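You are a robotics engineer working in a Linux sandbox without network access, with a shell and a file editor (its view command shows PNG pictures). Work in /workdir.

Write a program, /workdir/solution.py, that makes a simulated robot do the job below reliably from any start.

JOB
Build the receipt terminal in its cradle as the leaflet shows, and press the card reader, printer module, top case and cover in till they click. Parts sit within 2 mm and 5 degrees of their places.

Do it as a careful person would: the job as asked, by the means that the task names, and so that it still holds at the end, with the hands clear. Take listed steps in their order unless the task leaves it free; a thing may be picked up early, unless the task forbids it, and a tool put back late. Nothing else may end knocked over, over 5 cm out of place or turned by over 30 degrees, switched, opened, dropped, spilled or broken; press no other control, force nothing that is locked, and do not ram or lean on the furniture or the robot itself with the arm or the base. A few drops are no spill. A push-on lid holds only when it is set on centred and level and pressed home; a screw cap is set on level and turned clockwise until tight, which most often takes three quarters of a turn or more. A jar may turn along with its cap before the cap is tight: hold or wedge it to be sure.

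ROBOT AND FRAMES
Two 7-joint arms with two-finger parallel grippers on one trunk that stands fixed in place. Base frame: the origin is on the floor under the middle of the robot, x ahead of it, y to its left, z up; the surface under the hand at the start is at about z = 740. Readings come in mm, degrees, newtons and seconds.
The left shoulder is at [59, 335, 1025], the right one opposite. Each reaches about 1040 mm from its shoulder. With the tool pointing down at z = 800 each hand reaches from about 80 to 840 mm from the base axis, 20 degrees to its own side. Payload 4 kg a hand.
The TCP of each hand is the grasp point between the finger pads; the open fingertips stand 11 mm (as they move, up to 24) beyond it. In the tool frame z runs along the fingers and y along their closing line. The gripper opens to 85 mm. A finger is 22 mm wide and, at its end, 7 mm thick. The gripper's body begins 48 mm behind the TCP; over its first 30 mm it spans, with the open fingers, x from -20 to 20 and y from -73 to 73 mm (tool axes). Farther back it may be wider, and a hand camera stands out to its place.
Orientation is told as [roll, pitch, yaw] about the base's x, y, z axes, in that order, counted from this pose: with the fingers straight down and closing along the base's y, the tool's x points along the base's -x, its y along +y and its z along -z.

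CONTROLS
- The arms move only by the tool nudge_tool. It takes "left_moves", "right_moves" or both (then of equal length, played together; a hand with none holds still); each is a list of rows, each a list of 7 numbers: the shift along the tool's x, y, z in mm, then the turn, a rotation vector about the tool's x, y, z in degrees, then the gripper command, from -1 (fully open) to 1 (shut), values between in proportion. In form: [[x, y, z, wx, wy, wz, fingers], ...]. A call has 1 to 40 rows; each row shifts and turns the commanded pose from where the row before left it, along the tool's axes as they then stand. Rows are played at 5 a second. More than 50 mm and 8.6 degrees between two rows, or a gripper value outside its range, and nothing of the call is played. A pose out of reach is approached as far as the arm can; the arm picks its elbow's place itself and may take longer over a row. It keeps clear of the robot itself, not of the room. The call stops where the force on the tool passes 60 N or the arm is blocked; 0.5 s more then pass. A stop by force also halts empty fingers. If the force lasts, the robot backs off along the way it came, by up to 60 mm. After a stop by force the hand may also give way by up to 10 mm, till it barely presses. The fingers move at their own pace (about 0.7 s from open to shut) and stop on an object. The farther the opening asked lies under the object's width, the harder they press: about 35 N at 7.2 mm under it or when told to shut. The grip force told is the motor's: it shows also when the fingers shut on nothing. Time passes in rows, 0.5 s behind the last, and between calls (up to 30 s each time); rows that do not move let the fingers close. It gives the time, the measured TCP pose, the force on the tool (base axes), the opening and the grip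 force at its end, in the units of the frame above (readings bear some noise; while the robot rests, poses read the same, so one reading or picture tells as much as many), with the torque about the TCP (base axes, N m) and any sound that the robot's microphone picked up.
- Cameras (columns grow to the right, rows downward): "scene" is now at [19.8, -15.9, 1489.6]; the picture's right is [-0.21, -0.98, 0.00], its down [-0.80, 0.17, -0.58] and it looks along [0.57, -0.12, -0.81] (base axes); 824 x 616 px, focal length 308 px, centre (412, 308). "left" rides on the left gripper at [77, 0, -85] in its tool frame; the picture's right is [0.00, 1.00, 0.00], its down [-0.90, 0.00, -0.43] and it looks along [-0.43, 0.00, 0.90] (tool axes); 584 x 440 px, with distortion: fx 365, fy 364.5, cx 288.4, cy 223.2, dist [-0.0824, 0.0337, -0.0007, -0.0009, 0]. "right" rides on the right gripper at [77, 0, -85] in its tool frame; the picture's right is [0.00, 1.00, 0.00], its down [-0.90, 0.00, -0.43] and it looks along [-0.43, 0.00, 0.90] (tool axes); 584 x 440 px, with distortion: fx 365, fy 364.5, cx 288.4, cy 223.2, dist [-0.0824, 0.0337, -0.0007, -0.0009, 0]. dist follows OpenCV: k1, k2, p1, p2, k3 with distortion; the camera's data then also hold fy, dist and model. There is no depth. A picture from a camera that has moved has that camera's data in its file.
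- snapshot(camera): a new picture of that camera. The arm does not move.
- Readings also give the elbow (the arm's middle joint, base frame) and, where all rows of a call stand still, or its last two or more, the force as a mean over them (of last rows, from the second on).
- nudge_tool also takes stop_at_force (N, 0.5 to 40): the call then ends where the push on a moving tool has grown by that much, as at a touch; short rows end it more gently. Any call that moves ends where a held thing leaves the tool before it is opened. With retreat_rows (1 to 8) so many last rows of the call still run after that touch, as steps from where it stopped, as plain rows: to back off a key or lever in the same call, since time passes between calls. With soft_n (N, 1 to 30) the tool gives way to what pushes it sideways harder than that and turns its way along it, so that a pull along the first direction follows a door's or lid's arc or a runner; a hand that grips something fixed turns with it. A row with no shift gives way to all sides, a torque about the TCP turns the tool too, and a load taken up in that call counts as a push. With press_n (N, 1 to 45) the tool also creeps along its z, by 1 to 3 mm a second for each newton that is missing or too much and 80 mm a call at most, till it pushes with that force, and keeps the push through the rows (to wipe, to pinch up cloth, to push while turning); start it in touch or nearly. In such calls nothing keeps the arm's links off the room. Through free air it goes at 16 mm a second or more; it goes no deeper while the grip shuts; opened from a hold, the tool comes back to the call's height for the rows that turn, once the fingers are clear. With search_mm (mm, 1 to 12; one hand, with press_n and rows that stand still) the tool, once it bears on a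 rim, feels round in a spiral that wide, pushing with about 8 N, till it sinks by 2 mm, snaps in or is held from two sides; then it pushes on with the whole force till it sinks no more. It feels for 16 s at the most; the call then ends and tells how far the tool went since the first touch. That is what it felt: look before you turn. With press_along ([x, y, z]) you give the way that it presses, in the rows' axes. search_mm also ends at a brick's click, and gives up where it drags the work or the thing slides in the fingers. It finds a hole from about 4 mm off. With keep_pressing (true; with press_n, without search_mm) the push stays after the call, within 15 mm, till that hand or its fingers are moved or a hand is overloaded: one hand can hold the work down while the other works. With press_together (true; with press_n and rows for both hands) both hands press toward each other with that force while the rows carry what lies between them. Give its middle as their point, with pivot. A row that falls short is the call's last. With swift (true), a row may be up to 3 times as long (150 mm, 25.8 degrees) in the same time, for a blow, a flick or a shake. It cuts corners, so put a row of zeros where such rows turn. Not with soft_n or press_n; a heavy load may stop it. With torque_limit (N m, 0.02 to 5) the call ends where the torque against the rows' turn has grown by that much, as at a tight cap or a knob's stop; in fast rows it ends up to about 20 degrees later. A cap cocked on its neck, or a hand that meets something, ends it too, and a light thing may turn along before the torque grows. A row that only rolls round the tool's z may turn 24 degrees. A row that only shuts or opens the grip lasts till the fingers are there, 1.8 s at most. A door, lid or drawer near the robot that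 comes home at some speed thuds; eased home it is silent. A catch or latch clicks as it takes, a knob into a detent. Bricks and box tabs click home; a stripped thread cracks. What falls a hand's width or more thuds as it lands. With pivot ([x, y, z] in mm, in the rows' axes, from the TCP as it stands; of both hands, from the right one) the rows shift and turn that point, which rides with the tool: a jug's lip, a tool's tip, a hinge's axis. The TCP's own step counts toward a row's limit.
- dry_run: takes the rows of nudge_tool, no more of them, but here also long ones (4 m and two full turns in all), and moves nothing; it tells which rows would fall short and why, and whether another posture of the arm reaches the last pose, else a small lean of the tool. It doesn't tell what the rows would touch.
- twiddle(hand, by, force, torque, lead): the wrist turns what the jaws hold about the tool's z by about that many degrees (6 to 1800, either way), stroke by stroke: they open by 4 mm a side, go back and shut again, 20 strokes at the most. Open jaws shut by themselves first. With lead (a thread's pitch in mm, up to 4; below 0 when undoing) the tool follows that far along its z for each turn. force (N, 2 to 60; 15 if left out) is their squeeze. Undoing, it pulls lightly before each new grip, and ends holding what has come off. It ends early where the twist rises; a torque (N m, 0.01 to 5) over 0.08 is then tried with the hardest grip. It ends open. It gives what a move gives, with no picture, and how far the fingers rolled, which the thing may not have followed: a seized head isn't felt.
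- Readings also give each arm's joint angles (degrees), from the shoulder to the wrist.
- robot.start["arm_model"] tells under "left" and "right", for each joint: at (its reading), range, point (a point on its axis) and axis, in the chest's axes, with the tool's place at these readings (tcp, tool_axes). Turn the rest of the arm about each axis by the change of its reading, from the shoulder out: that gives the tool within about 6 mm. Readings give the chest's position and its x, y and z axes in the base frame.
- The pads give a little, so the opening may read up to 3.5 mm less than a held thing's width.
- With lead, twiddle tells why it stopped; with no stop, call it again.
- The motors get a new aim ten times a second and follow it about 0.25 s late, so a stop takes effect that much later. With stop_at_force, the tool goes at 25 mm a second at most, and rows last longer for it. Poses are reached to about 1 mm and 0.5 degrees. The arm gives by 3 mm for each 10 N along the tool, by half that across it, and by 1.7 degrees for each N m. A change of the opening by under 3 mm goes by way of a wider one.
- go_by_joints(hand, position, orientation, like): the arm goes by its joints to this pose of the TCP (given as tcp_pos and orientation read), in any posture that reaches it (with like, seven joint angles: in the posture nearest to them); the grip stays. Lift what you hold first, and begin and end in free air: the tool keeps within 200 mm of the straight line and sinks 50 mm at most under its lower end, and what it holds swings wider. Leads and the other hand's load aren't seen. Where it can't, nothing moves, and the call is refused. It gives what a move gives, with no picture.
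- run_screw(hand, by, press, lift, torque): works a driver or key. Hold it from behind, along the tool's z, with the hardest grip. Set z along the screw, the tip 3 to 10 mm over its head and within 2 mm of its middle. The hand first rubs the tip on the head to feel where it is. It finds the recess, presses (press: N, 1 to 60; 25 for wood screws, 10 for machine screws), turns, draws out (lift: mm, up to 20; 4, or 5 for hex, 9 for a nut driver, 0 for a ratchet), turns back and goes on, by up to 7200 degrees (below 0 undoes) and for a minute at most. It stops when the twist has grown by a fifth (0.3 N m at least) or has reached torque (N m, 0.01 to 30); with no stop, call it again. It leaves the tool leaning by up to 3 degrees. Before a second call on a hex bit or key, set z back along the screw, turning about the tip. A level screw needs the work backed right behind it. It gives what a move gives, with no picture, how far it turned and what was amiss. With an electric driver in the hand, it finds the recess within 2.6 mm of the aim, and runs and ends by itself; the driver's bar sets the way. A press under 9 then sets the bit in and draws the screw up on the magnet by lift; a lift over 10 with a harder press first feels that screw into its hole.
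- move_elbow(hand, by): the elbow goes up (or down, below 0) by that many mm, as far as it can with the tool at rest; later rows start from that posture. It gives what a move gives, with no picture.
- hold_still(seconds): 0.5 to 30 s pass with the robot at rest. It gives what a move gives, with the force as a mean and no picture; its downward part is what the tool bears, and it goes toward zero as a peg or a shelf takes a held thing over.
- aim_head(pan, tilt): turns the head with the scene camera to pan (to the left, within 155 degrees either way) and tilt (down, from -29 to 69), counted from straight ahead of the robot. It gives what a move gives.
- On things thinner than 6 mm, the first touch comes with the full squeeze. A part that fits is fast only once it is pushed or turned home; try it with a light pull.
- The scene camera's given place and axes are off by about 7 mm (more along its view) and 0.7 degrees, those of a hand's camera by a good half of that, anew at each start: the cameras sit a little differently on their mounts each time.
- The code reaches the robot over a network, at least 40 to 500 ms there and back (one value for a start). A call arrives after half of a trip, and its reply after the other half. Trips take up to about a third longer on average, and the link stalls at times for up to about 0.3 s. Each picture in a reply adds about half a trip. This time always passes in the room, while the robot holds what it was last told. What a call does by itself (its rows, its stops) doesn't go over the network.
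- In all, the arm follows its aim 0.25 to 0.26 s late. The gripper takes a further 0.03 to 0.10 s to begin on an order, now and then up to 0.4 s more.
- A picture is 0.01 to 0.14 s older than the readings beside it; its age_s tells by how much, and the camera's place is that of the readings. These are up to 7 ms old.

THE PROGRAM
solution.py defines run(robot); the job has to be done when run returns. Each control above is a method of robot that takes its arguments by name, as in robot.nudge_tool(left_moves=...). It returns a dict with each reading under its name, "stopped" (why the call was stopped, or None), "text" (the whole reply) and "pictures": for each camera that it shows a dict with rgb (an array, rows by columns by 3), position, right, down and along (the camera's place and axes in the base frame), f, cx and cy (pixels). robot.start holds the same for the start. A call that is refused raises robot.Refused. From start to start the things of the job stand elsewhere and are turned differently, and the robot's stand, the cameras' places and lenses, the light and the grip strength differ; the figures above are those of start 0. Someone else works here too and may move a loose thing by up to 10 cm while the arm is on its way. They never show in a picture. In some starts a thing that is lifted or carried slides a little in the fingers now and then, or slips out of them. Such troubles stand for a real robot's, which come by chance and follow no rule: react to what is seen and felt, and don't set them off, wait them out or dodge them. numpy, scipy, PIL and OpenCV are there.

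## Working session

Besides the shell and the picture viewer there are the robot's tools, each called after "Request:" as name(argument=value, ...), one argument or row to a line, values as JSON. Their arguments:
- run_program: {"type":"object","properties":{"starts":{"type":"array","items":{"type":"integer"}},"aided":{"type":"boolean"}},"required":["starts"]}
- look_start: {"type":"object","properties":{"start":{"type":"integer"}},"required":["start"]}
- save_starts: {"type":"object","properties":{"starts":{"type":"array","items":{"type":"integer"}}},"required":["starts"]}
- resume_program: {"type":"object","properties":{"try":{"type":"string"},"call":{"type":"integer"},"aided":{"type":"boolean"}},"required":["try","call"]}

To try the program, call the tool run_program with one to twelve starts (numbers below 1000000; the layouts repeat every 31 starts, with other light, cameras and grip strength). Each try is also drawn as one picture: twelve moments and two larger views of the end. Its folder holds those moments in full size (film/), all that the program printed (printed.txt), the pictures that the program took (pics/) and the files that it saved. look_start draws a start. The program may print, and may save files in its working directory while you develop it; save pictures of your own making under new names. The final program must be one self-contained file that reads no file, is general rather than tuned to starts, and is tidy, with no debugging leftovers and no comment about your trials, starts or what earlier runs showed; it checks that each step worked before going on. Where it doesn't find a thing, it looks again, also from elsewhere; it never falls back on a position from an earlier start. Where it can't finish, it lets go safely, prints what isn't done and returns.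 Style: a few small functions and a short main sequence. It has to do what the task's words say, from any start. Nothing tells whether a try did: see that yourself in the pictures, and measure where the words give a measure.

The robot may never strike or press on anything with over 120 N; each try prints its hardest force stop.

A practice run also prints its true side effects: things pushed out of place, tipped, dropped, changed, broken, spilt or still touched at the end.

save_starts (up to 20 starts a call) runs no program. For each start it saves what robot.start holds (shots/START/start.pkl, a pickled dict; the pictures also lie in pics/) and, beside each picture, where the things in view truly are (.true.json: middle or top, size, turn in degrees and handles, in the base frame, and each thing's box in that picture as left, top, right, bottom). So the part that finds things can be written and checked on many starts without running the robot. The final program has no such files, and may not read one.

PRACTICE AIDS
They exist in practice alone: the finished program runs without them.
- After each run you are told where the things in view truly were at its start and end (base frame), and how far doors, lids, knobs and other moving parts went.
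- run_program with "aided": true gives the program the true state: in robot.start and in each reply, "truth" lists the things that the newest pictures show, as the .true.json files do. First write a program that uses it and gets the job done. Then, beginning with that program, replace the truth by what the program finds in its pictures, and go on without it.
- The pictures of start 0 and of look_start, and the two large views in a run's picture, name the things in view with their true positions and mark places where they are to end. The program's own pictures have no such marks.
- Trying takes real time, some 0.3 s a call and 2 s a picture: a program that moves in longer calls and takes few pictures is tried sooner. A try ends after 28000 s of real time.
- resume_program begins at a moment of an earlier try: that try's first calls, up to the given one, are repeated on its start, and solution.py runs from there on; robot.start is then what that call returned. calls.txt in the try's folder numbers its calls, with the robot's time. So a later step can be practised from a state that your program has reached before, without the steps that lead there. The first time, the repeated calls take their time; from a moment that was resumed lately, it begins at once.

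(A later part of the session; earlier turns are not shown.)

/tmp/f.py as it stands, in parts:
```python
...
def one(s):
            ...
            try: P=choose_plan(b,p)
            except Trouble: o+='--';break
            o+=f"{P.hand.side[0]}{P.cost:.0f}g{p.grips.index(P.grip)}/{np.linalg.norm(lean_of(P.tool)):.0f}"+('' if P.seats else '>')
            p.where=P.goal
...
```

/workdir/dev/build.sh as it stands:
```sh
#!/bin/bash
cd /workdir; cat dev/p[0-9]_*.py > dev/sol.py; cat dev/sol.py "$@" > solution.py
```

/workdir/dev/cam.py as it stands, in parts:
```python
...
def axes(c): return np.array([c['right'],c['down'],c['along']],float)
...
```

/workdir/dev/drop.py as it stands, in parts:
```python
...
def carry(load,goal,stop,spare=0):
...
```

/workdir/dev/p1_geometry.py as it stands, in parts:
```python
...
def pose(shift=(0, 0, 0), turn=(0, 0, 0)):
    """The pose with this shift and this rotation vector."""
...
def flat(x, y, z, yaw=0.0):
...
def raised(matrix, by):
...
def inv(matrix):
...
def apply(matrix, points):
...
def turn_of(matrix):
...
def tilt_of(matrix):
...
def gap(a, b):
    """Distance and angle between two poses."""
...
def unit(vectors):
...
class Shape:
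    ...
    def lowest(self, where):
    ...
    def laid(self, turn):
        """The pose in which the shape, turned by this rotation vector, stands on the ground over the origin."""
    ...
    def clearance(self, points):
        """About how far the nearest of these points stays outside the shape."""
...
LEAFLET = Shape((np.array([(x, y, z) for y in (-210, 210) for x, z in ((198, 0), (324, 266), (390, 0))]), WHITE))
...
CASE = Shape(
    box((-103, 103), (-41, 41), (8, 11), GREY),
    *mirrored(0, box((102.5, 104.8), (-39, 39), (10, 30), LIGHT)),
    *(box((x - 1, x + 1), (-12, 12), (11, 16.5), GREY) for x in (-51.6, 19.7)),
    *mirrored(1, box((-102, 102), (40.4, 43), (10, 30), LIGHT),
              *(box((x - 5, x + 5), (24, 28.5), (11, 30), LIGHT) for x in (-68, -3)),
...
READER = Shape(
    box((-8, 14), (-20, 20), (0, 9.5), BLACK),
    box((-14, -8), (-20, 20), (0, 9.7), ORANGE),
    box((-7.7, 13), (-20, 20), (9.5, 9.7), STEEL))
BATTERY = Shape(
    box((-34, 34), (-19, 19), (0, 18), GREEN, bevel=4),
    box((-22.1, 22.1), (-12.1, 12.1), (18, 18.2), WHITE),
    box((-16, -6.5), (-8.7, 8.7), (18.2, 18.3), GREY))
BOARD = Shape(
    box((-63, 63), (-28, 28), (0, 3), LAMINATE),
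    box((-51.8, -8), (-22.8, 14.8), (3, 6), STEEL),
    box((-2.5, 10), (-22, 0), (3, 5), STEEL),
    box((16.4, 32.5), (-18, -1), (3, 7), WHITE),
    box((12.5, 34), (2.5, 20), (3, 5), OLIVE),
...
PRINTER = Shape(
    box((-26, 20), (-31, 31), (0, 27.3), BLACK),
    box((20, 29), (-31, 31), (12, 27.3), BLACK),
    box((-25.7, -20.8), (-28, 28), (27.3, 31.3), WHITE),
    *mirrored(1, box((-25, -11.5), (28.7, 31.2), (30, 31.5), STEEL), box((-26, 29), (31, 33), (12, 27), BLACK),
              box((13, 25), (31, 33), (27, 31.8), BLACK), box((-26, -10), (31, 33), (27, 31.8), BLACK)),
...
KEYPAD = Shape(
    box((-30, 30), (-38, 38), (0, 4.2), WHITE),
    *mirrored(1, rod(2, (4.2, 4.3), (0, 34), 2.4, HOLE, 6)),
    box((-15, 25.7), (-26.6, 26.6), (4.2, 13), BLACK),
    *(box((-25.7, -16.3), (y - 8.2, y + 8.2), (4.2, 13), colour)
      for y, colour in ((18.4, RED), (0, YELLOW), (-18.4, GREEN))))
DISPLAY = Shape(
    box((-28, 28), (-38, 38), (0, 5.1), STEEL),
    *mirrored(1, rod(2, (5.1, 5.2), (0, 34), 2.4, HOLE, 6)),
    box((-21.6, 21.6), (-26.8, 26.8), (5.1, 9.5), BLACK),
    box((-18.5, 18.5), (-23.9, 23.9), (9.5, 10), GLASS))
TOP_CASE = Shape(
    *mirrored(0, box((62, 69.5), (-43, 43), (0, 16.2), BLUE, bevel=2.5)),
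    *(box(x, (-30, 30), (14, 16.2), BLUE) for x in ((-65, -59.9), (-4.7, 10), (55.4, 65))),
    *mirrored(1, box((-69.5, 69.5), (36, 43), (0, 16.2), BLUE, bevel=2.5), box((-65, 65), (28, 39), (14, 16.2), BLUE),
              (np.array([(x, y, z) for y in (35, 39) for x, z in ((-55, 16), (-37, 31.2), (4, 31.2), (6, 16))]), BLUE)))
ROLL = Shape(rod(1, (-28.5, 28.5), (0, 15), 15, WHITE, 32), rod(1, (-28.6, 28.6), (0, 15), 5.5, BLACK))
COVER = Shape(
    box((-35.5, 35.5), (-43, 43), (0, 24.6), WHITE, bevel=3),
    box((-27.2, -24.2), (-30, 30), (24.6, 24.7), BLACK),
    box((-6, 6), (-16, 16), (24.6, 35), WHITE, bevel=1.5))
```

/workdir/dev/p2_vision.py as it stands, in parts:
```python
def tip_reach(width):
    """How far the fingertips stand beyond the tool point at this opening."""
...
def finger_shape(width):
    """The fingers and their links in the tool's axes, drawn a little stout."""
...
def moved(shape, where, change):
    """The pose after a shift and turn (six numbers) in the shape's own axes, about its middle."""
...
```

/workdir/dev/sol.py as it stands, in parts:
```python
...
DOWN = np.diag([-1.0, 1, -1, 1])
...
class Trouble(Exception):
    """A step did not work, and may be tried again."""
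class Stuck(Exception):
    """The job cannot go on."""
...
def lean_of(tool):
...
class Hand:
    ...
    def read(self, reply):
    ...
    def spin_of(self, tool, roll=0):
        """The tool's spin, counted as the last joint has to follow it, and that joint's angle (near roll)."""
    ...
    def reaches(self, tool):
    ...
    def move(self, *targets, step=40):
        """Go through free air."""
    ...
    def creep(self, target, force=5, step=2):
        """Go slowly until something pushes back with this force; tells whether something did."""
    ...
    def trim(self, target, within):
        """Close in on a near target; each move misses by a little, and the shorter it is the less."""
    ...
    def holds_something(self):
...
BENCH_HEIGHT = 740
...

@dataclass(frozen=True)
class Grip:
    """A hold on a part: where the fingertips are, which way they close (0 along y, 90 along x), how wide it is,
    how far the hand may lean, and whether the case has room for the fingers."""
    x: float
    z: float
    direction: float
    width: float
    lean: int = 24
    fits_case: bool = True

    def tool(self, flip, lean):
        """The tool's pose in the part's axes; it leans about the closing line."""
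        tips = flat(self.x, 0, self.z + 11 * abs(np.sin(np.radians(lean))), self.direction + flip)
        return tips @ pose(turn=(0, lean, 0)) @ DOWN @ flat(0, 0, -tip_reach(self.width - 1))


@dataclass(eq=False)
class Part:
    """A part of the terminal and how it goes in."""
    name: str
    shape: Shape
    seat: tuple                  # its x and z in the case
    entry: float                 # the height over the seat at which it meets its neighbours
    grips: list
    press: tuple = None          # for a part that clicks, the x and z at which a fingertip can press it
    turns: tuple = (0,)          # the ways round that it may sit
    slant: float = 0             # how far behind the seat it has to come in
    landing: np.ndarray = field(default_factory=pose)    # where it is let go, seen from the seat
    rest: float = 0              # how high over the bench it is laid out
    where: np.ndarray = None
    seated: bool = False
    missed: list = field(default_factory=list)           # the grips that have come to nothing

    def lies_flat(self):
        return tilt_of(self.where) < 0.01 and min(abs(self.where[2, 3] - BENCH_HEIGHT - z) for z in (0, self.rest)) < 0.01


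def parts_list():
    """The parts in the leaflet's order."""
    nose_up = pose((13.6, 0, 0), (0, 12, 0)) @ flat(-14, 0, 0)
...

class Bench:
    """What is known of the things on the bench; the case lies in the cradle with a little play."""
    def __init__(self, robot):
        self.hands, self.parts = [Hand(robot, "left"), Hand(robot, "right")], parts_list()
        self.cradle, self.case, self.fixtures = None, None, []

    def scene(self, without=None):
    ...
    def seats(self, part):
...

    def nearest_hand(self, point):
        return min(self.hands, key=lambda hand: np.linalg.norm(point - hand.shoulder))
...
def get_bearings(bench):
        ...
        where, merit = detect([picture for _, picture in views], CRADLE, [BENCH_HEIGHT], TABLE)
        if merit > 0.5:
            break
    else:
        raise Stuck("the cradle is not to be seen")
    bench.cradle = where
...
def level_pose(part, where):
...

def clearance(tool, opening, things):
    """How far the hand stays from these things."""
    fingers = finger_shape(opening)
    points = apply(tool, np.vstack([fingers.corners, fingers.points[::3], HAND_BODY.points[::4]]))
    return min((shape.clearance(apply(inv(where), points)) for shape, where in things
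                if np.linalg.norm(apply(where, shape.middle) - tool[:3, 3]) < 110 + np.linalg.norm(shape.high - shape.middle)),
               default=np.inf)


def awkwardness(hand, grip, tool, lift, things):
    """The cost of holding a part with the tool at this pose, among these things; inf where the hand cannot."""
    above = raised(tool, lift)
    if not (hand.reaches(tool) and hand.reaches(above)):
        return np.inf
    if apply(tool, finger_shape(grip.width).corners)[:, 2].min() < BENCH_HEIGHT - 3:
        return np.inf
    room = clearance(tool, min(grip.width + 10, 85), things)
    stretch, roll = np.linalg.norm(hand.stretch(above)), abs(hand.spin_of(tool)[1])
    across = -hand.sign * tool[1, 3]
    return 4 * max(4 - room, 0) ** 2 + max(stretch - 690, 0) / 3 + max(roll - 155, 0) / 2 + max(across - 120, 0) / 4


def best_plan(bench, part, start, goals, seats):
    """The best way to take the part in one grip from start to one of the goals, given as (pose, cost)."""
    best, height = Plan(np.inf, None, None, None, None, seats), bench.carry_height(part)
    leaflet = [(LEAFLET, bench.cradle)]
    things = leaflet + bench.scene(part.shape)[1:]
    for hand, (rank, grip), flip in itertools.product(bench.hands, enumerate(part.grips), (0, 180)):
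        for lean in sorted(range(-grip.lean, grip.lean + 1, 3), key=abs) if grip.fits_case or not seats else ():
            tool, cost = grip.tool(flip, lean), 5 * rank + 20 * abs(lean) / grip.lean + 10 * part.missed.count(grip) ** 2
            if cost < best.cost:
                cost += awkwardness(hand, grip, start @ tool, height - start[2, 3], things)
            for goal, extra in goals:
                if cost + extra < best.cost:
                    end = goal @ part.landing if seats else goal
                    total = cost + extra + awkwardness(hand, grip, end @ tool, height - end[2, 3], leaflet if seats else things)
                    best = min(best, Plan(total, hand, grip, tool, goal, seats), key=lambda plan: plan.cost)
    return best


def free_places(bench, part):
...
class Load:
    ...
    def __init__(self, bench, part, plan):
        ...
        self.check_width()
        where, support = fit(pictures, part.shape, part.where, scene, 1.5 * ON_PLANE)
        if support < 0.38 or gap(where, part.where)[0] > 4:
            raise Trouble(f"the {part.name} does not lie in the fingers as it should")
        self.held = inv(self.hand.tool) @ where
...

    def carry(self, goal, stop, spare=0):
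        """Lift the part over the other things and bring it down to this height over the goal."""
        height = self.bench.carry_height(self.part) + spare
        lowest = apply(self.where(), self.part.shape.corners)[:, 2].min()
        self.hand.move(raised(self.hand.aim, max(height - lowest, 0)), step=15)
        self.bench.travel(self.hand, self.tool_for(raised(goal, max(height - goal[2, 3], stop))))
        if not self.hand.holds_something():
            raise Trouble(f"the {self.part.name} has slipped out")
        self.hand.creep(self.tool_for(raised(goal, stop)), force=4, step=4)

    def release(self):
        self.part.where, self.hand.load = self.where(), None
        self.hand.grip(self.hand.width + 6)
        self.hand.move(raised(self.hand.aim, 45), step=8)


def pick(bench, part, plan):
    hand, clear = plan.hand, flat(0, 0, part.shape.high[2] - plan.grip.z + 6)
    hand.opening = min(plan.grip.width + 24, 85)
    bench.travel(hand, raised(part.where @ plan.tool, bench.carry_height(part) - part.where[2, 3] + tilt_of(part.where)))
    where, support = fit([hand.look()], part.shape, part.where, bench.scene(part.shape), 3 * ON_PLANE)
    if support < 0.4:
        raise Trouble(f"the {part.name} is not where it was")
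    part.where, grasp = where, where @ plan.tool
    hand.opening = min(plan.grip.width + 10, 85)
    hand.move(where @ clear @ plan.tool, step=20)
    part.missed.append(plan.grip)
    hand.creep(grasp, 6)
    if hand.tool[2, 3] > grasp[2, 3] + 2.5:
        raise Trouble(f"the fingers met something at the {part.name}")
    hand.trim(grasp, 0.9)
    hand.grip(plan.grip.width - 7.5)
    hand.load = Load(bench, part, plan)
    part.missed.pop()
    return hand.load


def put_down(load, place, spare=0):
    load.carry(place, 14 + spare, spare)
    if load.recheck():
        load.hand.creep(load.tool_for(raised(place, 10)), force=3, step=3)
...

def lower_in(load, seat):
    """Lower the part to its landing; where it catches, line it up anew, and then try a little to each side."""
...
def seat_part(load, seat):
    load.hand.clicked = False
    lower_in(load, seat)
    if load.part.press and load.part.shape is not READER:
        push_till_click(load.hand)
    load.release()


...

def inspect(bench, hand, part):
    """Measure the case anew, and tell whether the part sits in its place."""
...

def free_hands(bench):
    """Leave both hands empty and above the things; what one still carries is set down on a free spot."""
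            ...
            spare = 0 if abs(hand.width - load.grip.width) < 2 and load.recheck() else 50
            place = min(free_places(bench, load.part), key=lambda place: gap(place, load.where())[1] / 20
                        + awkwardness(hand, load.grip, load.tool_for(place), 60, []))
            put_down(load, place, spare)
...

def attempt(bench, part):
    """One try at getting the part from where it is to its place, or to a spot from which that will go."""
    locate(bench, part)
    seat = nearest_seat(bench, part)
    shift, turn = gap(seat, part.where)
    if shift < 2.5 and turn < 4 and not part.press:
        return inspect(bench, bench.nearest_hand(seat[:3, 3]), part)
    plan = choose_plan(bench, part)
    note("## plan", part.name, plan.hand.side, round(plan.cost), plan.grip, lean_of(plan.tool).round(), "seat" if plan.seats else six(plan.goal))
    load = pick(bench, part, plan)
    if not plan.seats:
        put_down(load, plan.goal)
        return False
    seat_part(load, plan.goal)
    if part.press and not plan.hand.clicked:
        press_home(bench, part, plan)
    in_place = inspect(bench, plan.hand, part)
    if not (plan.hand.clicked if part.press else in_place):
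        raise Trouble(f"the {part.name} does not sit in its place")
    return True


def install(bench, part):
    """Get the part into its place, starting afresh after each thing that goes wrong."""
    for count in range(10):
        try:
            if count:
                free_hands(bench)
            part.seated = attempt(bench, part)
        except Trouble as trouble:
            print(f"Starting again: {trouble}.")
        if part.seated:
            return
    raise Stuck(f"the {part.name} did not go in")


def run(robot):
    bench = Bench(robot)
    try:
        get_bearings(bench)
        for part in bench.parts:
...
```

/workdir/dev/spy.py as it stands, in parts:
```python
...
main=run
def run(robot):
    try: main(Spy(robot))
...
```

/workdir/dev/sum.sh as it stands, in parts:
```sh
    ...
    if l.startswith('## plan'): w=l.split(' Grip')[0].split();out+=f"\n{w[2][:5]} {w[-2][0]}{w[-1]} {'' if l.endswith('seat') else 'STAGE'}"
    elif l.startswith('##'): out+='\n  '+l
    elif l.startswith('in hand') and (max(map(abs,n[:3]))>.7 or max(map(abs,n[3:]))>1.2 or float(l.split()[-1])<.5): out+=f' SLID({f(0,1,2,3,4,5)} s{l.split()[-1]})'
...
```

View /workdir/v/a.png

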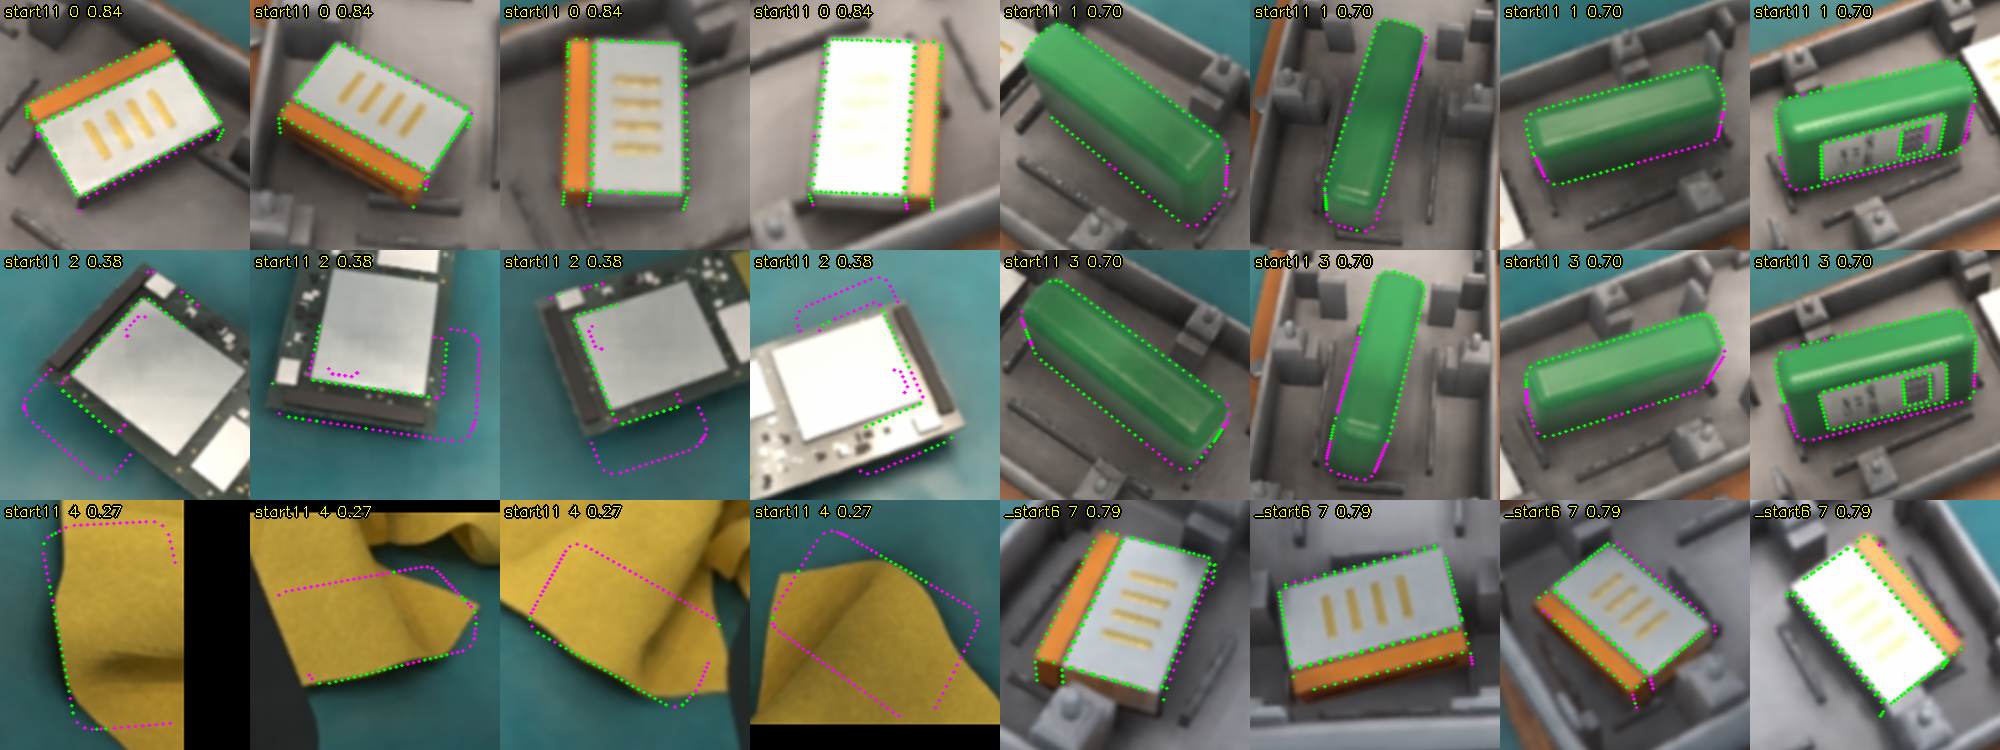

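```bash
cd /workdir; cat > dev/ed.py <<'P'
import glob
def sub(f, old, new):
    s=open(f).read(); assert s.count(old)==1,(f,old,s.count(old)); open(f,'w').write(s.replace(old,new))
def between(f,a,b,new):
    s=open(f).read(); i=s.index(a); j=s.index(b,i) if b else len(s); open(f,'w').write(s[:i]+new+s[j:])
p1,p2,p3,p4,p5,p6=[glob.glob(f'/workdir/dev/p{k}_*.py')[0] for k in range(1,7)]
P
PYTHONPATH=dev python - <<'P'
from ed import *
between(p5,"@dataclass(frozen=True)\nclass Grip","class Bench:",'''@dataclass(frozen=True)
class Grip:
    """A hold on a part, in the part's axes."""
    tips: tuple                  # where the fingertips are
    axis: int                    # the axis along which they close
    width: float
    lean: float = 24             # how far the hand may lean about that axis
    cost: float = 0
    up: tuple = field(default=(0, 0, 1), compare=False)

    def tool(self, flip, lean):
        """The tool's pose; flip (1 or -1) tells which way round the hand stands."""
        tips, closing = np.eye(4), flip * np.eye(3)[self.axis]
        tips[:3] = np.c_[np.cross(closing, self.up), closing, self.up, self.tips]
        leant = pose((0, 0, 11 * abs(np.sin(np.radians(lean)))), (0, lean, 0))
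        return tips @ leant @ DOWN @ flat(0, 0, -tip_reach(self.width - 1))


@dataclass(eq=False)
class Part:
    """A part of the terminal and how it goes in."""
    name: str
    shape: Shape
    seat: tuple                  # its x and z in the case
    entry: float                 # the height over the seat at which it meets its neighbours
    grips: list                  # the holds for which the case has room
    press: tuple = None          # for a part that clicks, the x and z at which a fingertip can press it
    turns: tuple = (0,)          # the ways round that it may sit
    slant: float = 0             # how far behind the seat it has to come in
    landing: np.ndarray = field(default_factory=pose)    # where it is let go, seen from the seat
    rest: float = 0              # how high over the bench it is laid out
    where: np.ndarray = None
    seated: bool = False
    doubts: int = 0              # how often it has been left in the case in vain
    missed: list = field(default_factory=list)           # the grips that have come to nothing

    def lies_flat(self):
        height = self.where[2, 3] - BENCH_HEIGHT
        return tilt_of(self.where) < 0.01 and min(abs(height), abs(height - self.rest)) < 0.01

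    def spare_grips(self):
        """Holds across the whole part as it lies now, for setting it down in a better way."""
        shape, vertical = self.shape, self.where[2, :3]
        waist = (*shape.middle[:2], shape.solids[0][0][:, 2].mean())
        for axis in np.flatnonzero((shape.size < 80) & (np.abs(vertical) < 0.75)):
            along = unit(np.cross(np.eye(3)[axis], vertical))
            up = np.cross(along, np.eye(3)[axis])
            for shift, depth in itertools.product((0, -0.25, 0.25), (6, 2.7)):
                tips = (shape.middle if axis == 2 else waist) + shift * along * shape.size - depth * up
                yield Grip(tuple(np.round(2 * tips) / 2), axis, shape.size[axis], 45, 12 + 24 * abs(shift) - depth, up)


def parts_list():
    """The parts in the leaflet's order."""
    nose_up = pose((13.6, 0, 0), (0, 12, 0)) @ flat(-14, 0, 0)
    return [
        Part("card reader", READER, (-77.8, 11), 5, [Grip((0, 0, 3.5), 0, 28, 9)], press=(0, 9.7), landing=nose_up),
        Part("battery", BATTERY, (-16, 11), 7, [Grip((-7, 0, 7.5), 1, 38, 21)]),
        Part("main board", BOARD, (-36, 30), 6, [Grip((0, 0, -4), 1, 56), Grip((0, 0, -0.7), 1, 56, 6, 5)], rest=14),
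        Part("printer module", PRINTER, (69.5, 11), 24, [Grip((1.5, 0, 23), 1, 71)], press=(-16, 31.4)),
        Part("keypad", KEYPAD, (-68, 35.5), 8, [Grip((0, 0, 5.5), 0, 51.4, 12), Grip((0, 0, 5), 1, 53.2, 18, 8)]),
        Part("display", DISPLAY, (-3, 35.5), 8, [Grip((0, 0, -0.7), 1, 76, 6)], turns=(0, 180)),
        Part("top case", TOP_CASE, (-35.5, 30), 18, [Grip((-7, 0, 18), 1, 78, 18)], press=(6.5, 16.2)),
        Part("paper roll", ROLL, (78, 15), 26, [Grip((0, 0, 20), 1, 57)], turns=(0, 180), landing=flat(0, 0, 7.5)),
        Part("cover", COVER, (69.5, 30), 24, [Grip((0, 0, 26), 1, 32), Grip((0, 0, 26), 0, 12, 24, 5)],
             press=(0, 35), slant=1.4)]


''')
sub(p5,", Grip((0, 0, 5), 1, 53.2, 18, 8)]","]")
sub(p5,'''    def nearest_hand(self, point):''','''    def clicked(self):
        return any(hand.clicked for hand in self.hands)

    def nearest_hand(self, point):''')
sub(p5,"""    if merit > 0.5:
        part.where = where
    return merit > 0.5
""","""    if merit < 0.52:
        return False
    spin = np.degrees(np.arctan2(where[2, 0], where[2, 2])) * (shape is ROLL)
    part.where = moved(shape, where, np.array((0, 0, 0, 0, -spin, 0)))
    return True
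""")
between(p5,"def clearance(tool",None,'''def clearance(tool, opening, things):
    """How far the hand stays from these things."""
    fingers, room = finger_shape(opening), np.inf
    points = np.vstack([fingers.corners, fingers.points[::3], HAND_BODY.points[::4]])
    for shape, where in things:
        relative = inv(where) @ tool
        if np.linalg.norm(relative[:3, 3] - shape.middle) < 110 + 2 * tilt_of(tool @ DOWN) + np.linalg.norm(shape.size) / 2:
            room = min(room, shape.clearance(apply(relative, points)), fingers.clearance(apply(inv(relative), shape.points)))
    return room


def awkwardness(hand, grip, tool, lift, things):
    """The cost of holding a part with the tool at this pose, among these things; inf where the hand cannot."""
    above, lean = raised(tool, lift), max(tilt_of(tool @ DOWN) - 25, 0)
    if lean > 40 or finger_shape(grip.width).lowest(tool) < BENCH_HEIGHT - 3 or HAND_BODY.lowest(tool) < BENCH_HEIGHT + 10:
        return np.inf
    if not (hand.reaches(tool) and hand.reaches(above)):
        return np.inf
    room = clearance(tool, min(grip.width + 6, 85), things)
    stretch, roll = np.linalg.norm(hand.stretch(above)), abs(hand.spin_of(tool)[1]) + 1.5 * lean
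    across = -hand.sign * tool[1, 3]
    return (3 * max(5 - room, 0) ** 2 + max(stretch - 690, 0) / 3 + max(roll - 155, 0) / 2 + max(across - 120, 0) / 4
            + lean / 2)


def best_plan(bench, part, start, grips, goals, seats):
    """The best way to take the part in one of these grips from start to one of the goals, given as (pose, cost)."""
    best, height = Plan(np.inf, None, None, None, None, seats), bench.carry_height(part)
    leaflet = [(LEAFLET, bench.cradle)]
    things = leaflet + bench.scene(part.shape)[1:]
    for share, grip, hand, flip in itertools.product(sorted(range(-6, 7), key=abs), grips, bench.hands, (1, -1)):
        tool = grip.tool(flip, share * grip.lean / 6)
        cost = grip.cost + 3 * abs(share) + 10 * part.missed.count(grip) ** 2
        if cost + min(extra for _, extra in goals) < best.cost:
            cost += awkwardness(hand, grip, start @ tool, height - part.shape.lowest(start), things)
        for goal, extra in goals:
            if cost + extra < best.cost:
                end, near = (goal @ part.landing, leaflet) if seats else (goal, things)
                total = cost + extra + awkwardness(hand, grip, end @ tool, height - part.shape.lowest(end), near)
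                best = min(best, Plan(total, hand, grip, tool, goal, seats), key=lambda plan: plan.cost)
    return best


def seating_plan(bench, part, start):
    return best_plan(bench, part, start, part.grips, [(seat, 0) for seat in bench.seats(part)], True)


def free_places(bench, part):
    """The part at every heading on the roomiest spot in front of the cradle.

    An overturned part may also be set down on an edge, from which it falls on its feet, or on a side.
    """
    things = bench.scene(part.shape)[1:]

    def merit(point):
        room = min(np.linalg.norm(apply(where, shape.points)[:, :2] - point[:2], axis=1).min() for shape, where in things)
        return min(room - np.linalg.norm(part.shape.high[:2]), 45) - abs(point[1]) / 10 + point[0] / 50

    spot = max((apply(bench.cradle, (x, y, 0)) for x in range(-250, -160, 20) for y in range(-300, 301, 20)), key=merit)
    turns = [UPRIGHT]
    if tilt_of(part.where) > 40:
        turns += [*OVERTURNED, *(share * np.array(turn) for turn in OVERTURNED[1:] for share in (0.55, 0.78))]
    return [flat(*spot, yaw) @ part.shape.laid(turn) for turn in turns for yaw in range(0, 360, 30)]


def choose_plan(bench, part):
    """Straight into the case if that goes well; else first to a spot from which it does."""
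    plans = [seating_plan(bench, part, part.where)] if part.lies_flat() else []
    if not plans or plans[0].cost > 25:
        places = [(place, 25 + tilt_of(place) if tilt_of(place) > 1 else 10 + seating_plan(bench, part, place).cost)
                  for place in free_places(bench, part)]
        grips = [*part.grips * int(tilt_of(part.where) < 60), *part.spare_grips()]
        plans.append(best_plan(bench, part, part.where, grips, places, False))
    plan = min(plans, key=lambda plan: plan.cost)
    if plan.cost == np.inf:
        raise Stuck(f"the {part.name} is out of reach")
    return plan
''')
sub(p6,"""        where, support = fit(pictures, part.shape, part.where, scene, 1.5 * ON_PLANE)
        if support < 0.38 or gap(where, part.where)[0] > 4:
""","""        spread = 1.5 * ON_PLANE if part.lies_flat() else 3 * FREE
        where, support = fit(pictures, part.shape, part.where, scene, spread)
        if support < 0.38 or gap(where, part.where)[0] > 2.7 * spread[0]:
""")
between(p6,"    def carry(self","def lower_in",'''    def carry(self, goal, stop, spare=0):
        """Lift the part over the other things and bring it down to this height over the goal."""
        shape, height = self.part.shape, self.bench.carry_height(self.part) + spare
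        self.hand.move(raised(self.hand.aim, max(height - shape.lowest(self.where()), 0)), step=15)
        self.bench.travel(self.hand, self.tool_for(raised(goal, max(height - shape.lowest(goal), stop))))
        if not self.hand.holds_something():
            raise Trouble(f"the {self.part.name} has slipped out")
        self.hand.creep(self.tool_for(raised(goal, stop)), force=4, step=4)

    def release(self, away):
        """Open the fingers a little and leave in this direction."""
        self.part.where, self.hand.load = self.where(), None
        self.hand.grip(self.hand.width + 6)
        self.hand.move(pose(45 * np.array(away)) @ self.hand.aim, step=8)


def pick(bench, part, plan):
    """Look at the part from straight above, go down on it with care and take it."""
    hand, grip, shape, scene = plan.hand, plan.grip, part.shape, bench.scene(part.shape)
    lift = bench.carry_height(part) - shape.lowest(part.where) + min(tilt_of(part.where), 30)
    hand.opening = min(grip.width + 24, 85)
    part.missed.append(grip)
    bench.travel(hand, raised(part.where @ plan.tool, lift))
    spread, spare = (3 * ON_PLANE, 6) if part.lies_flat() else (0.7 * FREE, 25)
    where, support = fit([hand.look()], shape, part.where, scene, spread)
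    if support < 0.4:
        raise Trouble(f"the {part.name} is not where it was")
    part.where, grasp = where, where @ plan.tool
    play = max((10, 7, 4), key=lambda play: min(clearance(grasp, grip.width + play, scene[1:]), play / 2 - 3))
    hand.opening = min(grip.width + play, 85)
    start = where @ pose(np.multiply(grip.up, ((shape.corners - grip.tips) @ grip.up).max() + spare)) @ plan.tool
    hand.move(start, step=20)
    if play < 10:
        hand.trim(start, 0.6)
    hand.creep(grasp, 6)
    if hand.tool[2, 3] > grasp[2, 3] + 2.5:
        raise Trouble(f"the fingers met something at the {part.name}")
    hand.trim(grasp, 0.9)
    hand.grip(grip.width - 7.5)
    hand.load = Load(bench, part, plan)
    part.missed.pop()
    return hand.load


def put_down(load, place, spare=0):
    """Set the part down on the bench; spare is extra room under it on the way."""
    spare += min(tilt_of(load.where()) + tilt_of(place), 90) / 3
    load.carry(place, 14 + spare, spare)
    if load.recheck():
        load.hand.creep(load.tool_for(raised(place, 10)), force=3, step=3)
    load.hand.creep(load.tool_for(raised(place, -5)), force=2, step=1.5)
    load.release(-load.hand.tool[:3, 2])
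    load.part.where = level_pose(load.part, load.part.where)


''')
sub(p6,"""        push_till_click(load.hand)
    load.release()
""","""        push_till_click(load.hand)
    load.release((0, 0, 1))
""")
sub(p6,"""    load.hand.clicked = False
    lower_in""","""    lower_in""")
between(p6,"def inspect(","def free_hands",'''def near_seat(bench, part, above):
    """Whether the part lies in its place, or up to so much over it."""
    offset = inv(nearest_seat(bench, part)) @ part.where
    x, y, z = apply(offset, part.shape.middle) - part.shape.middle
    return np.hypot(x, y) < 2 + above / 5 and -2 < z < 2 + above and np.linalg.norm(turn_of(offset)) < 4 + 2 * above


def inspect(bench, hand, part):
    """Measure the case anew, and tell whether the part sits in its place."""
    part.where = nearest_seat(bench, part)
    pictures = bench.views(hand, apply(part.where, (0, 0, part.shape.top)), (20, 140), 230)
    case, support = fit(pictures, CASE, bench.case, bench.scene(CASE), 0.6 * ON_PLANE)
    if support > 0.4 and gap(case, bench.cradle)[0] < 2.5:
        bench.case = case
    seat = nearest_seat(bench, part)
    part.where, support = fit(pictures, part.shape, seat, bench.scene(part.shape), 1.5 * FREE)
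    note("inspect", part.name, six(inv(seat) @ part.where), round(support, 2), "case", six(inv(bench.cradle) @ bench.case))
    return support > 0.4 and near_seat(bench, part, 0)


''')
between(p6,"def attempt(","def run(",'''def attempt(bench, part):
    """One try at getting the part from where it is to its place, or to a spot from which that will go."""
    locate(bench, part)
    if part.doubts < 2 and near_seat(bench, part, 4 if part.press else 0) or bench.clicked():
        plan = seating_plan(bench, part, nearest_seat(bench, part))
        note("## in place", part.name)
    else:
        plan, part.doubts = choose_plan(bench, part), 0
        note("## plan", part.name, plan.hand.side, round(plan.cost), "Grip", np.round(plan.grip.tips, 1), plan.grip.axis, lean_of(part.where @ plan.tool).round(), lean_of(plan.goal @ plan.tool).round(), "seat" if plan.seats else six(plan.goal))
        load = pick(bench, part, plan)
        if not plan.seats:
            put_down(load, plan.goal)
            return False
        seat_part(load, plan.goal)
    part.doubts += 1
    if part.press and not bench.clicked():
        press_home(bench, part, plan)
    in_place = inspect(bench, plan.hand, part)
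    if not (bench.clicked() if part.press else in_place):
        raise Trouble(f"the {part.name} does not sit in its place")
    return True


def install(bench, part):
    """Get the part into its place, starting afresh after each thing that goes wrong."""
    for hand in bench.hands:
        hand.clicked = False
    for count in range(12):
        try:
            if count:
                free_hands(bench)
            part.seated = attempt(bench, part)
        except Trouble as trouble:
            print(f"Starting again: {trouble}.")
        if part.seated:
            return
    raise Stuck(f"the {part.name} did not go in")


''')
sub(p6,"""            place = min(free_places(bench, load.part), key=lambda place: gap(place, load.where())[1] / 20
""","""            place = min(free_places(bench, load.part), key=lambda place: gap(place, load.where())[1] / 10
""")
P
bash dev/build.sh dev/spy.py dev/drop.py
sed -i 's/g{p.grips.index(P.grip)}/a{P.grip.axis}c{P.grip.cost:.0f}/; s/except Trouble/except Stuck/' /tmp/f.py; time python /tmp/f.py
```

```text
 0 [ 595. -140.] 2s roll:l23a1c0/24
 1 [645. -90.] 3s read:l25a0c6/23>r0a0c0/0 prin:l18a1c0/24
 2 [645.  60.] 3s prin:l27a0c6/8>l6a1c0/8
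 3 [595. -90.] 1s 
 4 [645.  10.] 14s prin:l20a1c0/20 disp:l19a0c9/0>l0a1c0/0 cove:r31a0c6/15>l9a1c0/12
 5 [595. -90.] 3s roll:l38a1c6/30>r0a1c0/0
 6 [695.  60.] 15s disp:r13a1c0/0>l3a1c0/0 top :r25a1c0/12>l0a1c0/0 cove:r41a1c0/24>l12a1c0/16
 7 [595.  10.] 0s 
 8 [595. -90.] 1s 
 9 [595. -90.] 0s 
10 [ 645. -140.] 3s prin:r22a1c0/24 roll:l16a1c0/4>r3a1c0/4
11 [595.  60.] 0s 
12 [595. -90.] 0s 
13 [645. -40.] 9s prin:l25a0c6/8>r6a1c0/8 roll:l36a0c6/23>r9a1c0/12
14 [645.  10.] 10s roll:l29a0c6/8>l10a1c0/12
15 [595.  10.] 1s 
16 [595. -40.] 2s prin:l20a1c0/12>r0a1c0/0
17 [595. -90.] 5s prin:r25a1c6/23>r0a1c0/0
18 [595. -40.] 0s 
19 [645. -90.] 4s prin:l18a1c0/24 roll:l17a1c0/0>r6a1c0/8
20 [695.  10.] 2s disp:r17a1c0/3 roll:l17a1c0/20 cove:r18a1c0/24
21 [645. -40.] 3s prin:l33a0c6/15>r11a1c0/8
22 [645. -90.] 1s prin:l18a1c0/24 roll:l18a1c0/24
23 [595. -90.] 1s prin:l13a1c0/0>r0a1c0/0
24 [645. -40.] 3s batt:r19a0c6/8>l0a1c0/0 disp:r19a0c9/0>r0a1c0/0 cove:r25a0c5/12
25 [595. -40.] 2s batt:l19a0c6/8>l0a1c0/0
26 [645.  60.] 2s prin:l28a0c6/15>l6a1c0/8
27 [595. -40.] 4s prin:l22a1c0/8>r0a1c0/0
28 [695. -40.] 16s prin:l45a1c6/23>r13a1c0/16 roll:l25a1c0/0>r15a1c0/20
29 [695. -40.] 1s prin:l19a1c0/24
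30 [595. -90.] 0s 
real	1m4.806s
user	1m41.960s
sys	0m9.303s
```

```bash
cd /workdir; PYTHONPATH=dev python - <<'P'
from ed import *
sub(p5,"""        self.cradle, self.case, self.fixtures = None, None, []
""","""        self.cradle, self.case, self.fixtures, self.shaken = None, None, [], False
""")
sub(p6,"""        load = pick(bench, part, plan)
        if not plan.seats:
""","""        if plan.seats and bench.shaken:
            confirm_last(bench, plan.hand)
        load = pick(bench, part, plan)
        if not plan.seats:
""")
sub(p6,"""def attempt(""",'''def confirm_last(bench, hand):
    """After a mishap, see that the loose part put in last still sits, and put it back if not."""
    bench.shaken = False
    for part in [part for part in bench.parts if part.seated][-1:]:
        if not part.press and not inspect(bench, hand, part):
            part.seated = False
            install(bench, part)


def attempt(''')
sub(p6,"""            print(f"Starting again: {trouble}.")
""","""            print(f"Starting again: {trouble}.")
            bench.shaken = True
""")
sub('/workdir/dev/sum.sh',"""    elif l.startswith('##'): out""","""    elif l.startswith('## Starting again: dropped on'): pass
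    elif l.startswith('##'): out""")
sub('/workdir/dev/sum.sh',"""{'' if l.endswith('seat') else 'STAGE'}\"""","""{'' if l.endswith('seat') else 'STAGE'+l.split('Grip')[1]}\"""")
sub('/workdir/dev/sum.sh',"""l.startswith(('close','spotted')) and float(l.split()[-1])<.65""","""l.startswith('spotted') and float(l.split()[-1])<.62 or l.startswith('close') and .45<float(l.split()[-1])<.65""")
sub('/workdir/dev/spy.py',"""    LOG.setdefault('askew',[])""","""    note('   askewno',len(LOG.get('askew',[])),'pics',pictures[0].no)
    LOG.setdefault('askew',[])""")
sub('/workdir/dev/sum.sh',"""    elif l.startswith('askew'):""","""    elif l.startswith('askewno'): out+=f" #{l.split()[1]}p{l.split()[3]}"
    elif l.startswith('askew'):""")
P
bash dev/build.sh dev/spy.py dev/drop.py; python -c "import solution"
```

```text
(no output)
```

Request:
run_program(
  starts=[6,11,18,9],
  aided=true,
)

```text
start 6: the program ran to its end; ended at 2691 s after 1166 calls; force stops 0; side effects: none; picture: runs/015_start6/film.png
truly, at the start (base frame, mm): green battery middle [599.0, 402.0, 749.0], turned -158.0 degrees; main board middle [559.0, 290.0, 757.0], turned -77.0 degrees; keypad middle [518.0, -166.0, 746.0], turned 133.0 degrees; display middle [683.0, -70.0, 745.0], turned -123.0 degrees; small paper roll middle [522.0, 128.0, 755.0], turned -168.0 degrees; card reader middle [495.0, 29.0, 745.0], turned -5.0 degrees; terminal printer module middle [714.0, 321.0, 756.0], turned 1.0 degrees; top case middle [791.0, -284.0, 756.0], turned 132.0 degrees; printer cover middle [797.0, -73.0, 757.0], turned 72.0 degrees; bottom case middle [695.0, 60.0, 765.0], turned -90.0 degrees; roll rest middle [800.0, 330.0, 744.0], turned 0.0 degrees; module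 nest middle [655.0, -475.0, 750.0], turned -86.0 degrees
truly, at the end (base frame, mm): keypad middle [628.0, 61.0, 782.0], turned -90.0 degrees; display middle [692.0, 61.0, 781.0], turned 90.0 degrees; small paper roll middle [773.0, 63.0, 784.0], turned 93.0 degrees; terminal printer module middle [765.0, 61.0, 768.0], turned -90.0 degrees; top case middle [660.0, 61.0, 786.0], turned -90.0 degrees; printer cover middle [797.0, -73.0, 757.0], turned 72.0 degrees; board rest middle [559.0, 290.0, 747.0], turned 11.0 degrees; module nest middle [655.0, -475.0, 750.0], turned -86.0 degrees; bare printer module middle [778.0, -520.0, 756.0], turned 82.0 degrees
Starting again: dropped on purpose.
Starting again: dropped on purpose.
Starting again: dropped on purpose.
Starting again: dropped on purpose.
Starting again: dropped on purpose.
Starting again: the right hand did not get to its place (stopped in row 18 (right hand): the held thing left the tool; the commanded pose is now the measured one).
Starting again: dropped on purpose.
Starting again: the left hand did not get to its place (stopped in row 2 (left hand): the held thing left the tool; the commanded pose is now the measured one).
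Starting again: the left hand did not get to its place (stopped in row 9 (left hand): the held thing left the tool; the commanded pose is now the measured one).
Starting again: dropped on purpose.
Starting again: the top case has slipped out.
Starting again: dropped on purpose.
Starting again: the paper roll is not in the fingers.
Starting again: the paper roll does not sit in its place.
Starting again: the paper roll does not sit in its place.
Starting again: the paper roll does not sit in its place.
Starting again: the paper roll does not sit in its place.
Starting again: the paper roll does not sit in its place.
Starting again: the paper roll does not sit in its place.
Starting again: the paper roll does not sit in its place.
Starting again: the paper roll does not sit in its place.
Starting again: the paper roll does not sit in its place.
Starting again: the paper roll does not sit in its place.
Stopped: the paper roll did not go in. Not done: paper roll, cover.

start 11: the program ran to its end; ended at 998 s after 336 calls; force stops 0; side effects: none; picture: runs/015_start11/film.png
truly, at the start (base frame, mm): green battery middle [727.0, 174.0, 749.0], turned -84.0 degrees; main board middle [468.0, 279.0, 757.0], turned -74.0 degrees; keypad middle [463.0, -78.0, 746.0], turned -15.0 degrees; display middle [399.0, 144.0, 745.0], turned -149.0 degrees; small paper roll middle [611.0, 358.0, 755.0], turned 171.0 degrees; card reader middle [597.0, -59.0, 745.0], turned 81.0 degrees; terminal printer module middle [635.0, 239.0, 756.0], turned -97.0 degrees; top case middle [387.0, -223.0, 756.0], turned 137.0 degrees; printer cover middle [701.0, -182.0, 757.0], turned 172.0 degrees; bottom case middle [595.0, 60.0, 765.0], turned -90.0 degrees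; roll rest middle [700.0, 330.0, 744.0], turned 0.0 degrees; terminal leaflet middle [889.0, 60.0, 873.0], turned -90.0 degrees; pink display cloth middle [844.0, -262.0, 760.0]
truly, at the end (base frame, mm): green battery middle [727.0, 174.0, 749.0], turned -84.0 degrees; main board middle [468.0, 279.0, 757.0], turned -74.0 degrees; keypad middle [463.0, -78.0, 746.0], turned -15.0 degrees; display middle [399.0, 144.0, 745.0], turned -149.0 degrees; small paper roll middle [611.0, 358.0, 755.0], turned 171.0 degrees; card reader middle [536.0, 49.0, 775.0], turned 180.0 degrees; terminal printer module middle [635.0, 239.0, 756.0], turned -97.0 degrees; top case middle [387.0, -223.0, 756.0], turned 137.0 degrees; printer cover middle [701.0, -182.0, 757.0], turned 172.0 degrees; module nest middle [555.0, -475.0, 750.0], turned -86.0 degrees; board rest middle [468.0, 279.0, 747.0], turned 14.0 degrees; bare printer module middle [678.0, -520.0, 756.0], turned 82.0 degrees; roll rest middle [700.0, 330.0, 744.0], turned 0.0 degrees
Starting again: dropped on purpose.
Starting again: the fingers met something at the card reader.
Starting again: the fingers met something at the card reader.
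Starting again: the fingers met something at the card reader.
Starting again: the fingers met something at the card reader.
Starting again: the fingers met something at the card reader.
Starting again: the card reader is not where it was.
Starting again: the fingers met something at the card reader.
Starting again: the fingers met something at the card reader.
Starting again: the fingers met something at the card reader.
Starting again: the fingers met something at the card reader.
Starting again: the fingers met something at the card reader.
Stopped: the card reader did not go in. Not done: card reader, battery, main board, printer module, keypad, display, top case, paper roll, cover.

start 18: the program ran to its end; ended at 2302 s after 943 calls; force stops 0; side effects: none; picture: runs/015_start18/film.png
truly, at the start (base frame, mm): green battery middle [529.0, 94.0, 749.0], turned 123.0 degrees; main board middle [565.0, 175.0, 757.0], turned -88.0 degrees; keypad middle [422.0, -166.0, 746.0], turned -39.0 degrees; display middle [558.0, -186.0, 745.0], turned -131.0 degrees; small paper roll middle [530.0, 308.0, 755.0], turned -147.0 degrees; card reader middle [368.0, -39.0, 745.0], turned 74.0 degrees; terminal printer module middle [718.0, 140.0, 756.0], turned -157.0 degrees; top case middle [511.0, -345.0, 756.0], turned -79.0 degrees; printer cover middle [683.0, -270.0, 757.0], turned 120.0 degrees; bottom case middle [595.0, -40.0, 765.0], turned -90.0 degrees; board rest middle [565.0, 175.0, 747.0], turned 0.0 degrees
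truly, at the end (base frame, mm): main board middle [559.0, -39.0, 773.0], turned -90.0 degrees; keypad middle [420.0, 15.0, 746.0], turned -96.0 degrees; display middle [629.0, -171.0, 745.0], turned -136.0 degrees; small paper roll middle [530.0, 308.0, 755.0], turned -147.0 degrees; card reader middle [517.0, -39.0, 756.0], turned -90.0 degrees; terminal printer module middle [665.0, -39.0, 767.0], turned -90.0 degrees; top case middle [511.0, -345.0, 756.0], turned -79.0 degrees; printer cover middle [683.0, -270.0, 757.0], turned 120.0 degrees; board rest middle [565.0, 175.0, 747.0], turned 0.0 degrees; module nest middle [555.0, -575.0, 750.0], turned -86.0 degrees; bottom case middle [595.0, -39.0, 765.0], turned -90.0 degrees; roll rest middle [700.0, 230.0, 744.0], turned 0.0 degrees; bare printer module middle [678.0, -620.0, 756.0], turned 82.0 degrees
Starting again: dropped on purpose.
Starting again: dropped on purpose.
Starting again: the battery has slipped out.
Starting again: dropped on purpose.
Starting again: the main board has slipped out.
Starting again: dropped on purpose.
Starting again: dropped on purpose.
Starting again: the display is not in the fingers.
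Starting again: dropped on purpose.
Starting again: the right hand did not get to its place (None).
Starting again: the left hand did not get to its place (None).
Starting again: the left hand did not get to its place (None).
Starting again: the left hand did not get to its place (None).
Starting again: the left hand did not get to its place (None).
Starting again: the left hand did not get to its place (None).
Starting again: the left hand did not get to its place (None).
Starting again: the left hand did not get to its place (None).
Starting again: the display has slipped out.
Stopped: the display did not go in. Not done: display, top case, paper roll, cover.
The hands are not parked: the left hand did not get to its place (None).

start 9: the program ran to its end; ended at 971 s after 324 calls; force stops 0; side effects: none; picture: runs/015_start9/film.png
truly, at the start (base frame, mm): green battery middle [447.0, 181.0, 749.0], turned -110.0 degrees; main board middle [572.0, 114.0, 757.0], turned -92.0 degrees; keypad middle [402.0, -235.0, 746.0], turned -119.0 degrees; display middle [510.0, -361.0, 745.0], turned 148.0 degrees; small paper roll middle [552.0, 239.0, 755.0], turned -57.0 degrees; card reader middle [430.0, 51.0, 745.0], turned 161.0 degrees; terminal printer module middle [669.0, 17.0, 756.0], turned -40.0 degrees; top case middle [648.0, -370.0, 756.0], turned -169.0 degrees; printer cover middle [689.0, -220.0, 757.0], turned -159.0 degrees; board rest middle [572.0, 114.0, 747.0], turned -4.0 degrees; roll rest middle [700.0, 180.0, 744.0], turned 0.0 degrees; bottom case middle [595.0, -90.0, 765.0], turned -90.0 degrees; yellow display cloth middle [815.0, 365.0, 754.0]
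truly, at the end (base frame, mm): green battery middle [447.0, 181.0, 749.0], turned -110.0 degrees; main board middle [572.0, 114.0, 757.0], turned -92.0 degrees; keypad middle [402.0, -235.0, 746.0], turned -119.0 degrees; display middle [510.0, -361.0, 745.0], turned 148.0 degrees; small paper roll middle [552.0, 239.0, 755.0], turned -57.0 degrees; card reader middle [525.0, -96.0, 761.0], turned -165.0 degrees; terminal printer module middle [669.0, 17.0, 756.0], turned -40.0 degrees; top case middle [648.0, -370.0, 756.0], turned -169.0 degrees; printer cover middle [689.0, -220.0, 757.0], turned -159.0 degrees; module nest middle [555.0, -625.0, 750.0], turned -86.0 degrees; bare printer module middle [678.0, -670.0, 756.0], turned 82.0 degrees; board rest middle [572.0, 114.0, 747.0], turned -4.0 degrees; bottom case middle [595.0, -89.0, 765.0], turned -90.0 degrees
Starting again: dropped on purpose.
Starting again: the fingers met something at the card reader.
Starting again: the card reader is not where it was.
Starting again: the fingers met something at the card reader.
Starting again: the fingers met something at the card reader.
Starting again: the fingers met something at the card reader.
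Starting again: the card reader is not where it was.
Starting again: the fingers met something at the card reader.
Starting again: the fingers met something at the card reader.
Starting again: the fingers met something at the card reader.
Starting again: the fingers met something at the card reader.
Starting again: the fingers met something at the card reader.
Stopped: the card reader did not go in. Not done: card reader, battery, main board, printer module, keypad, display, top case, paper roll, cover.
```

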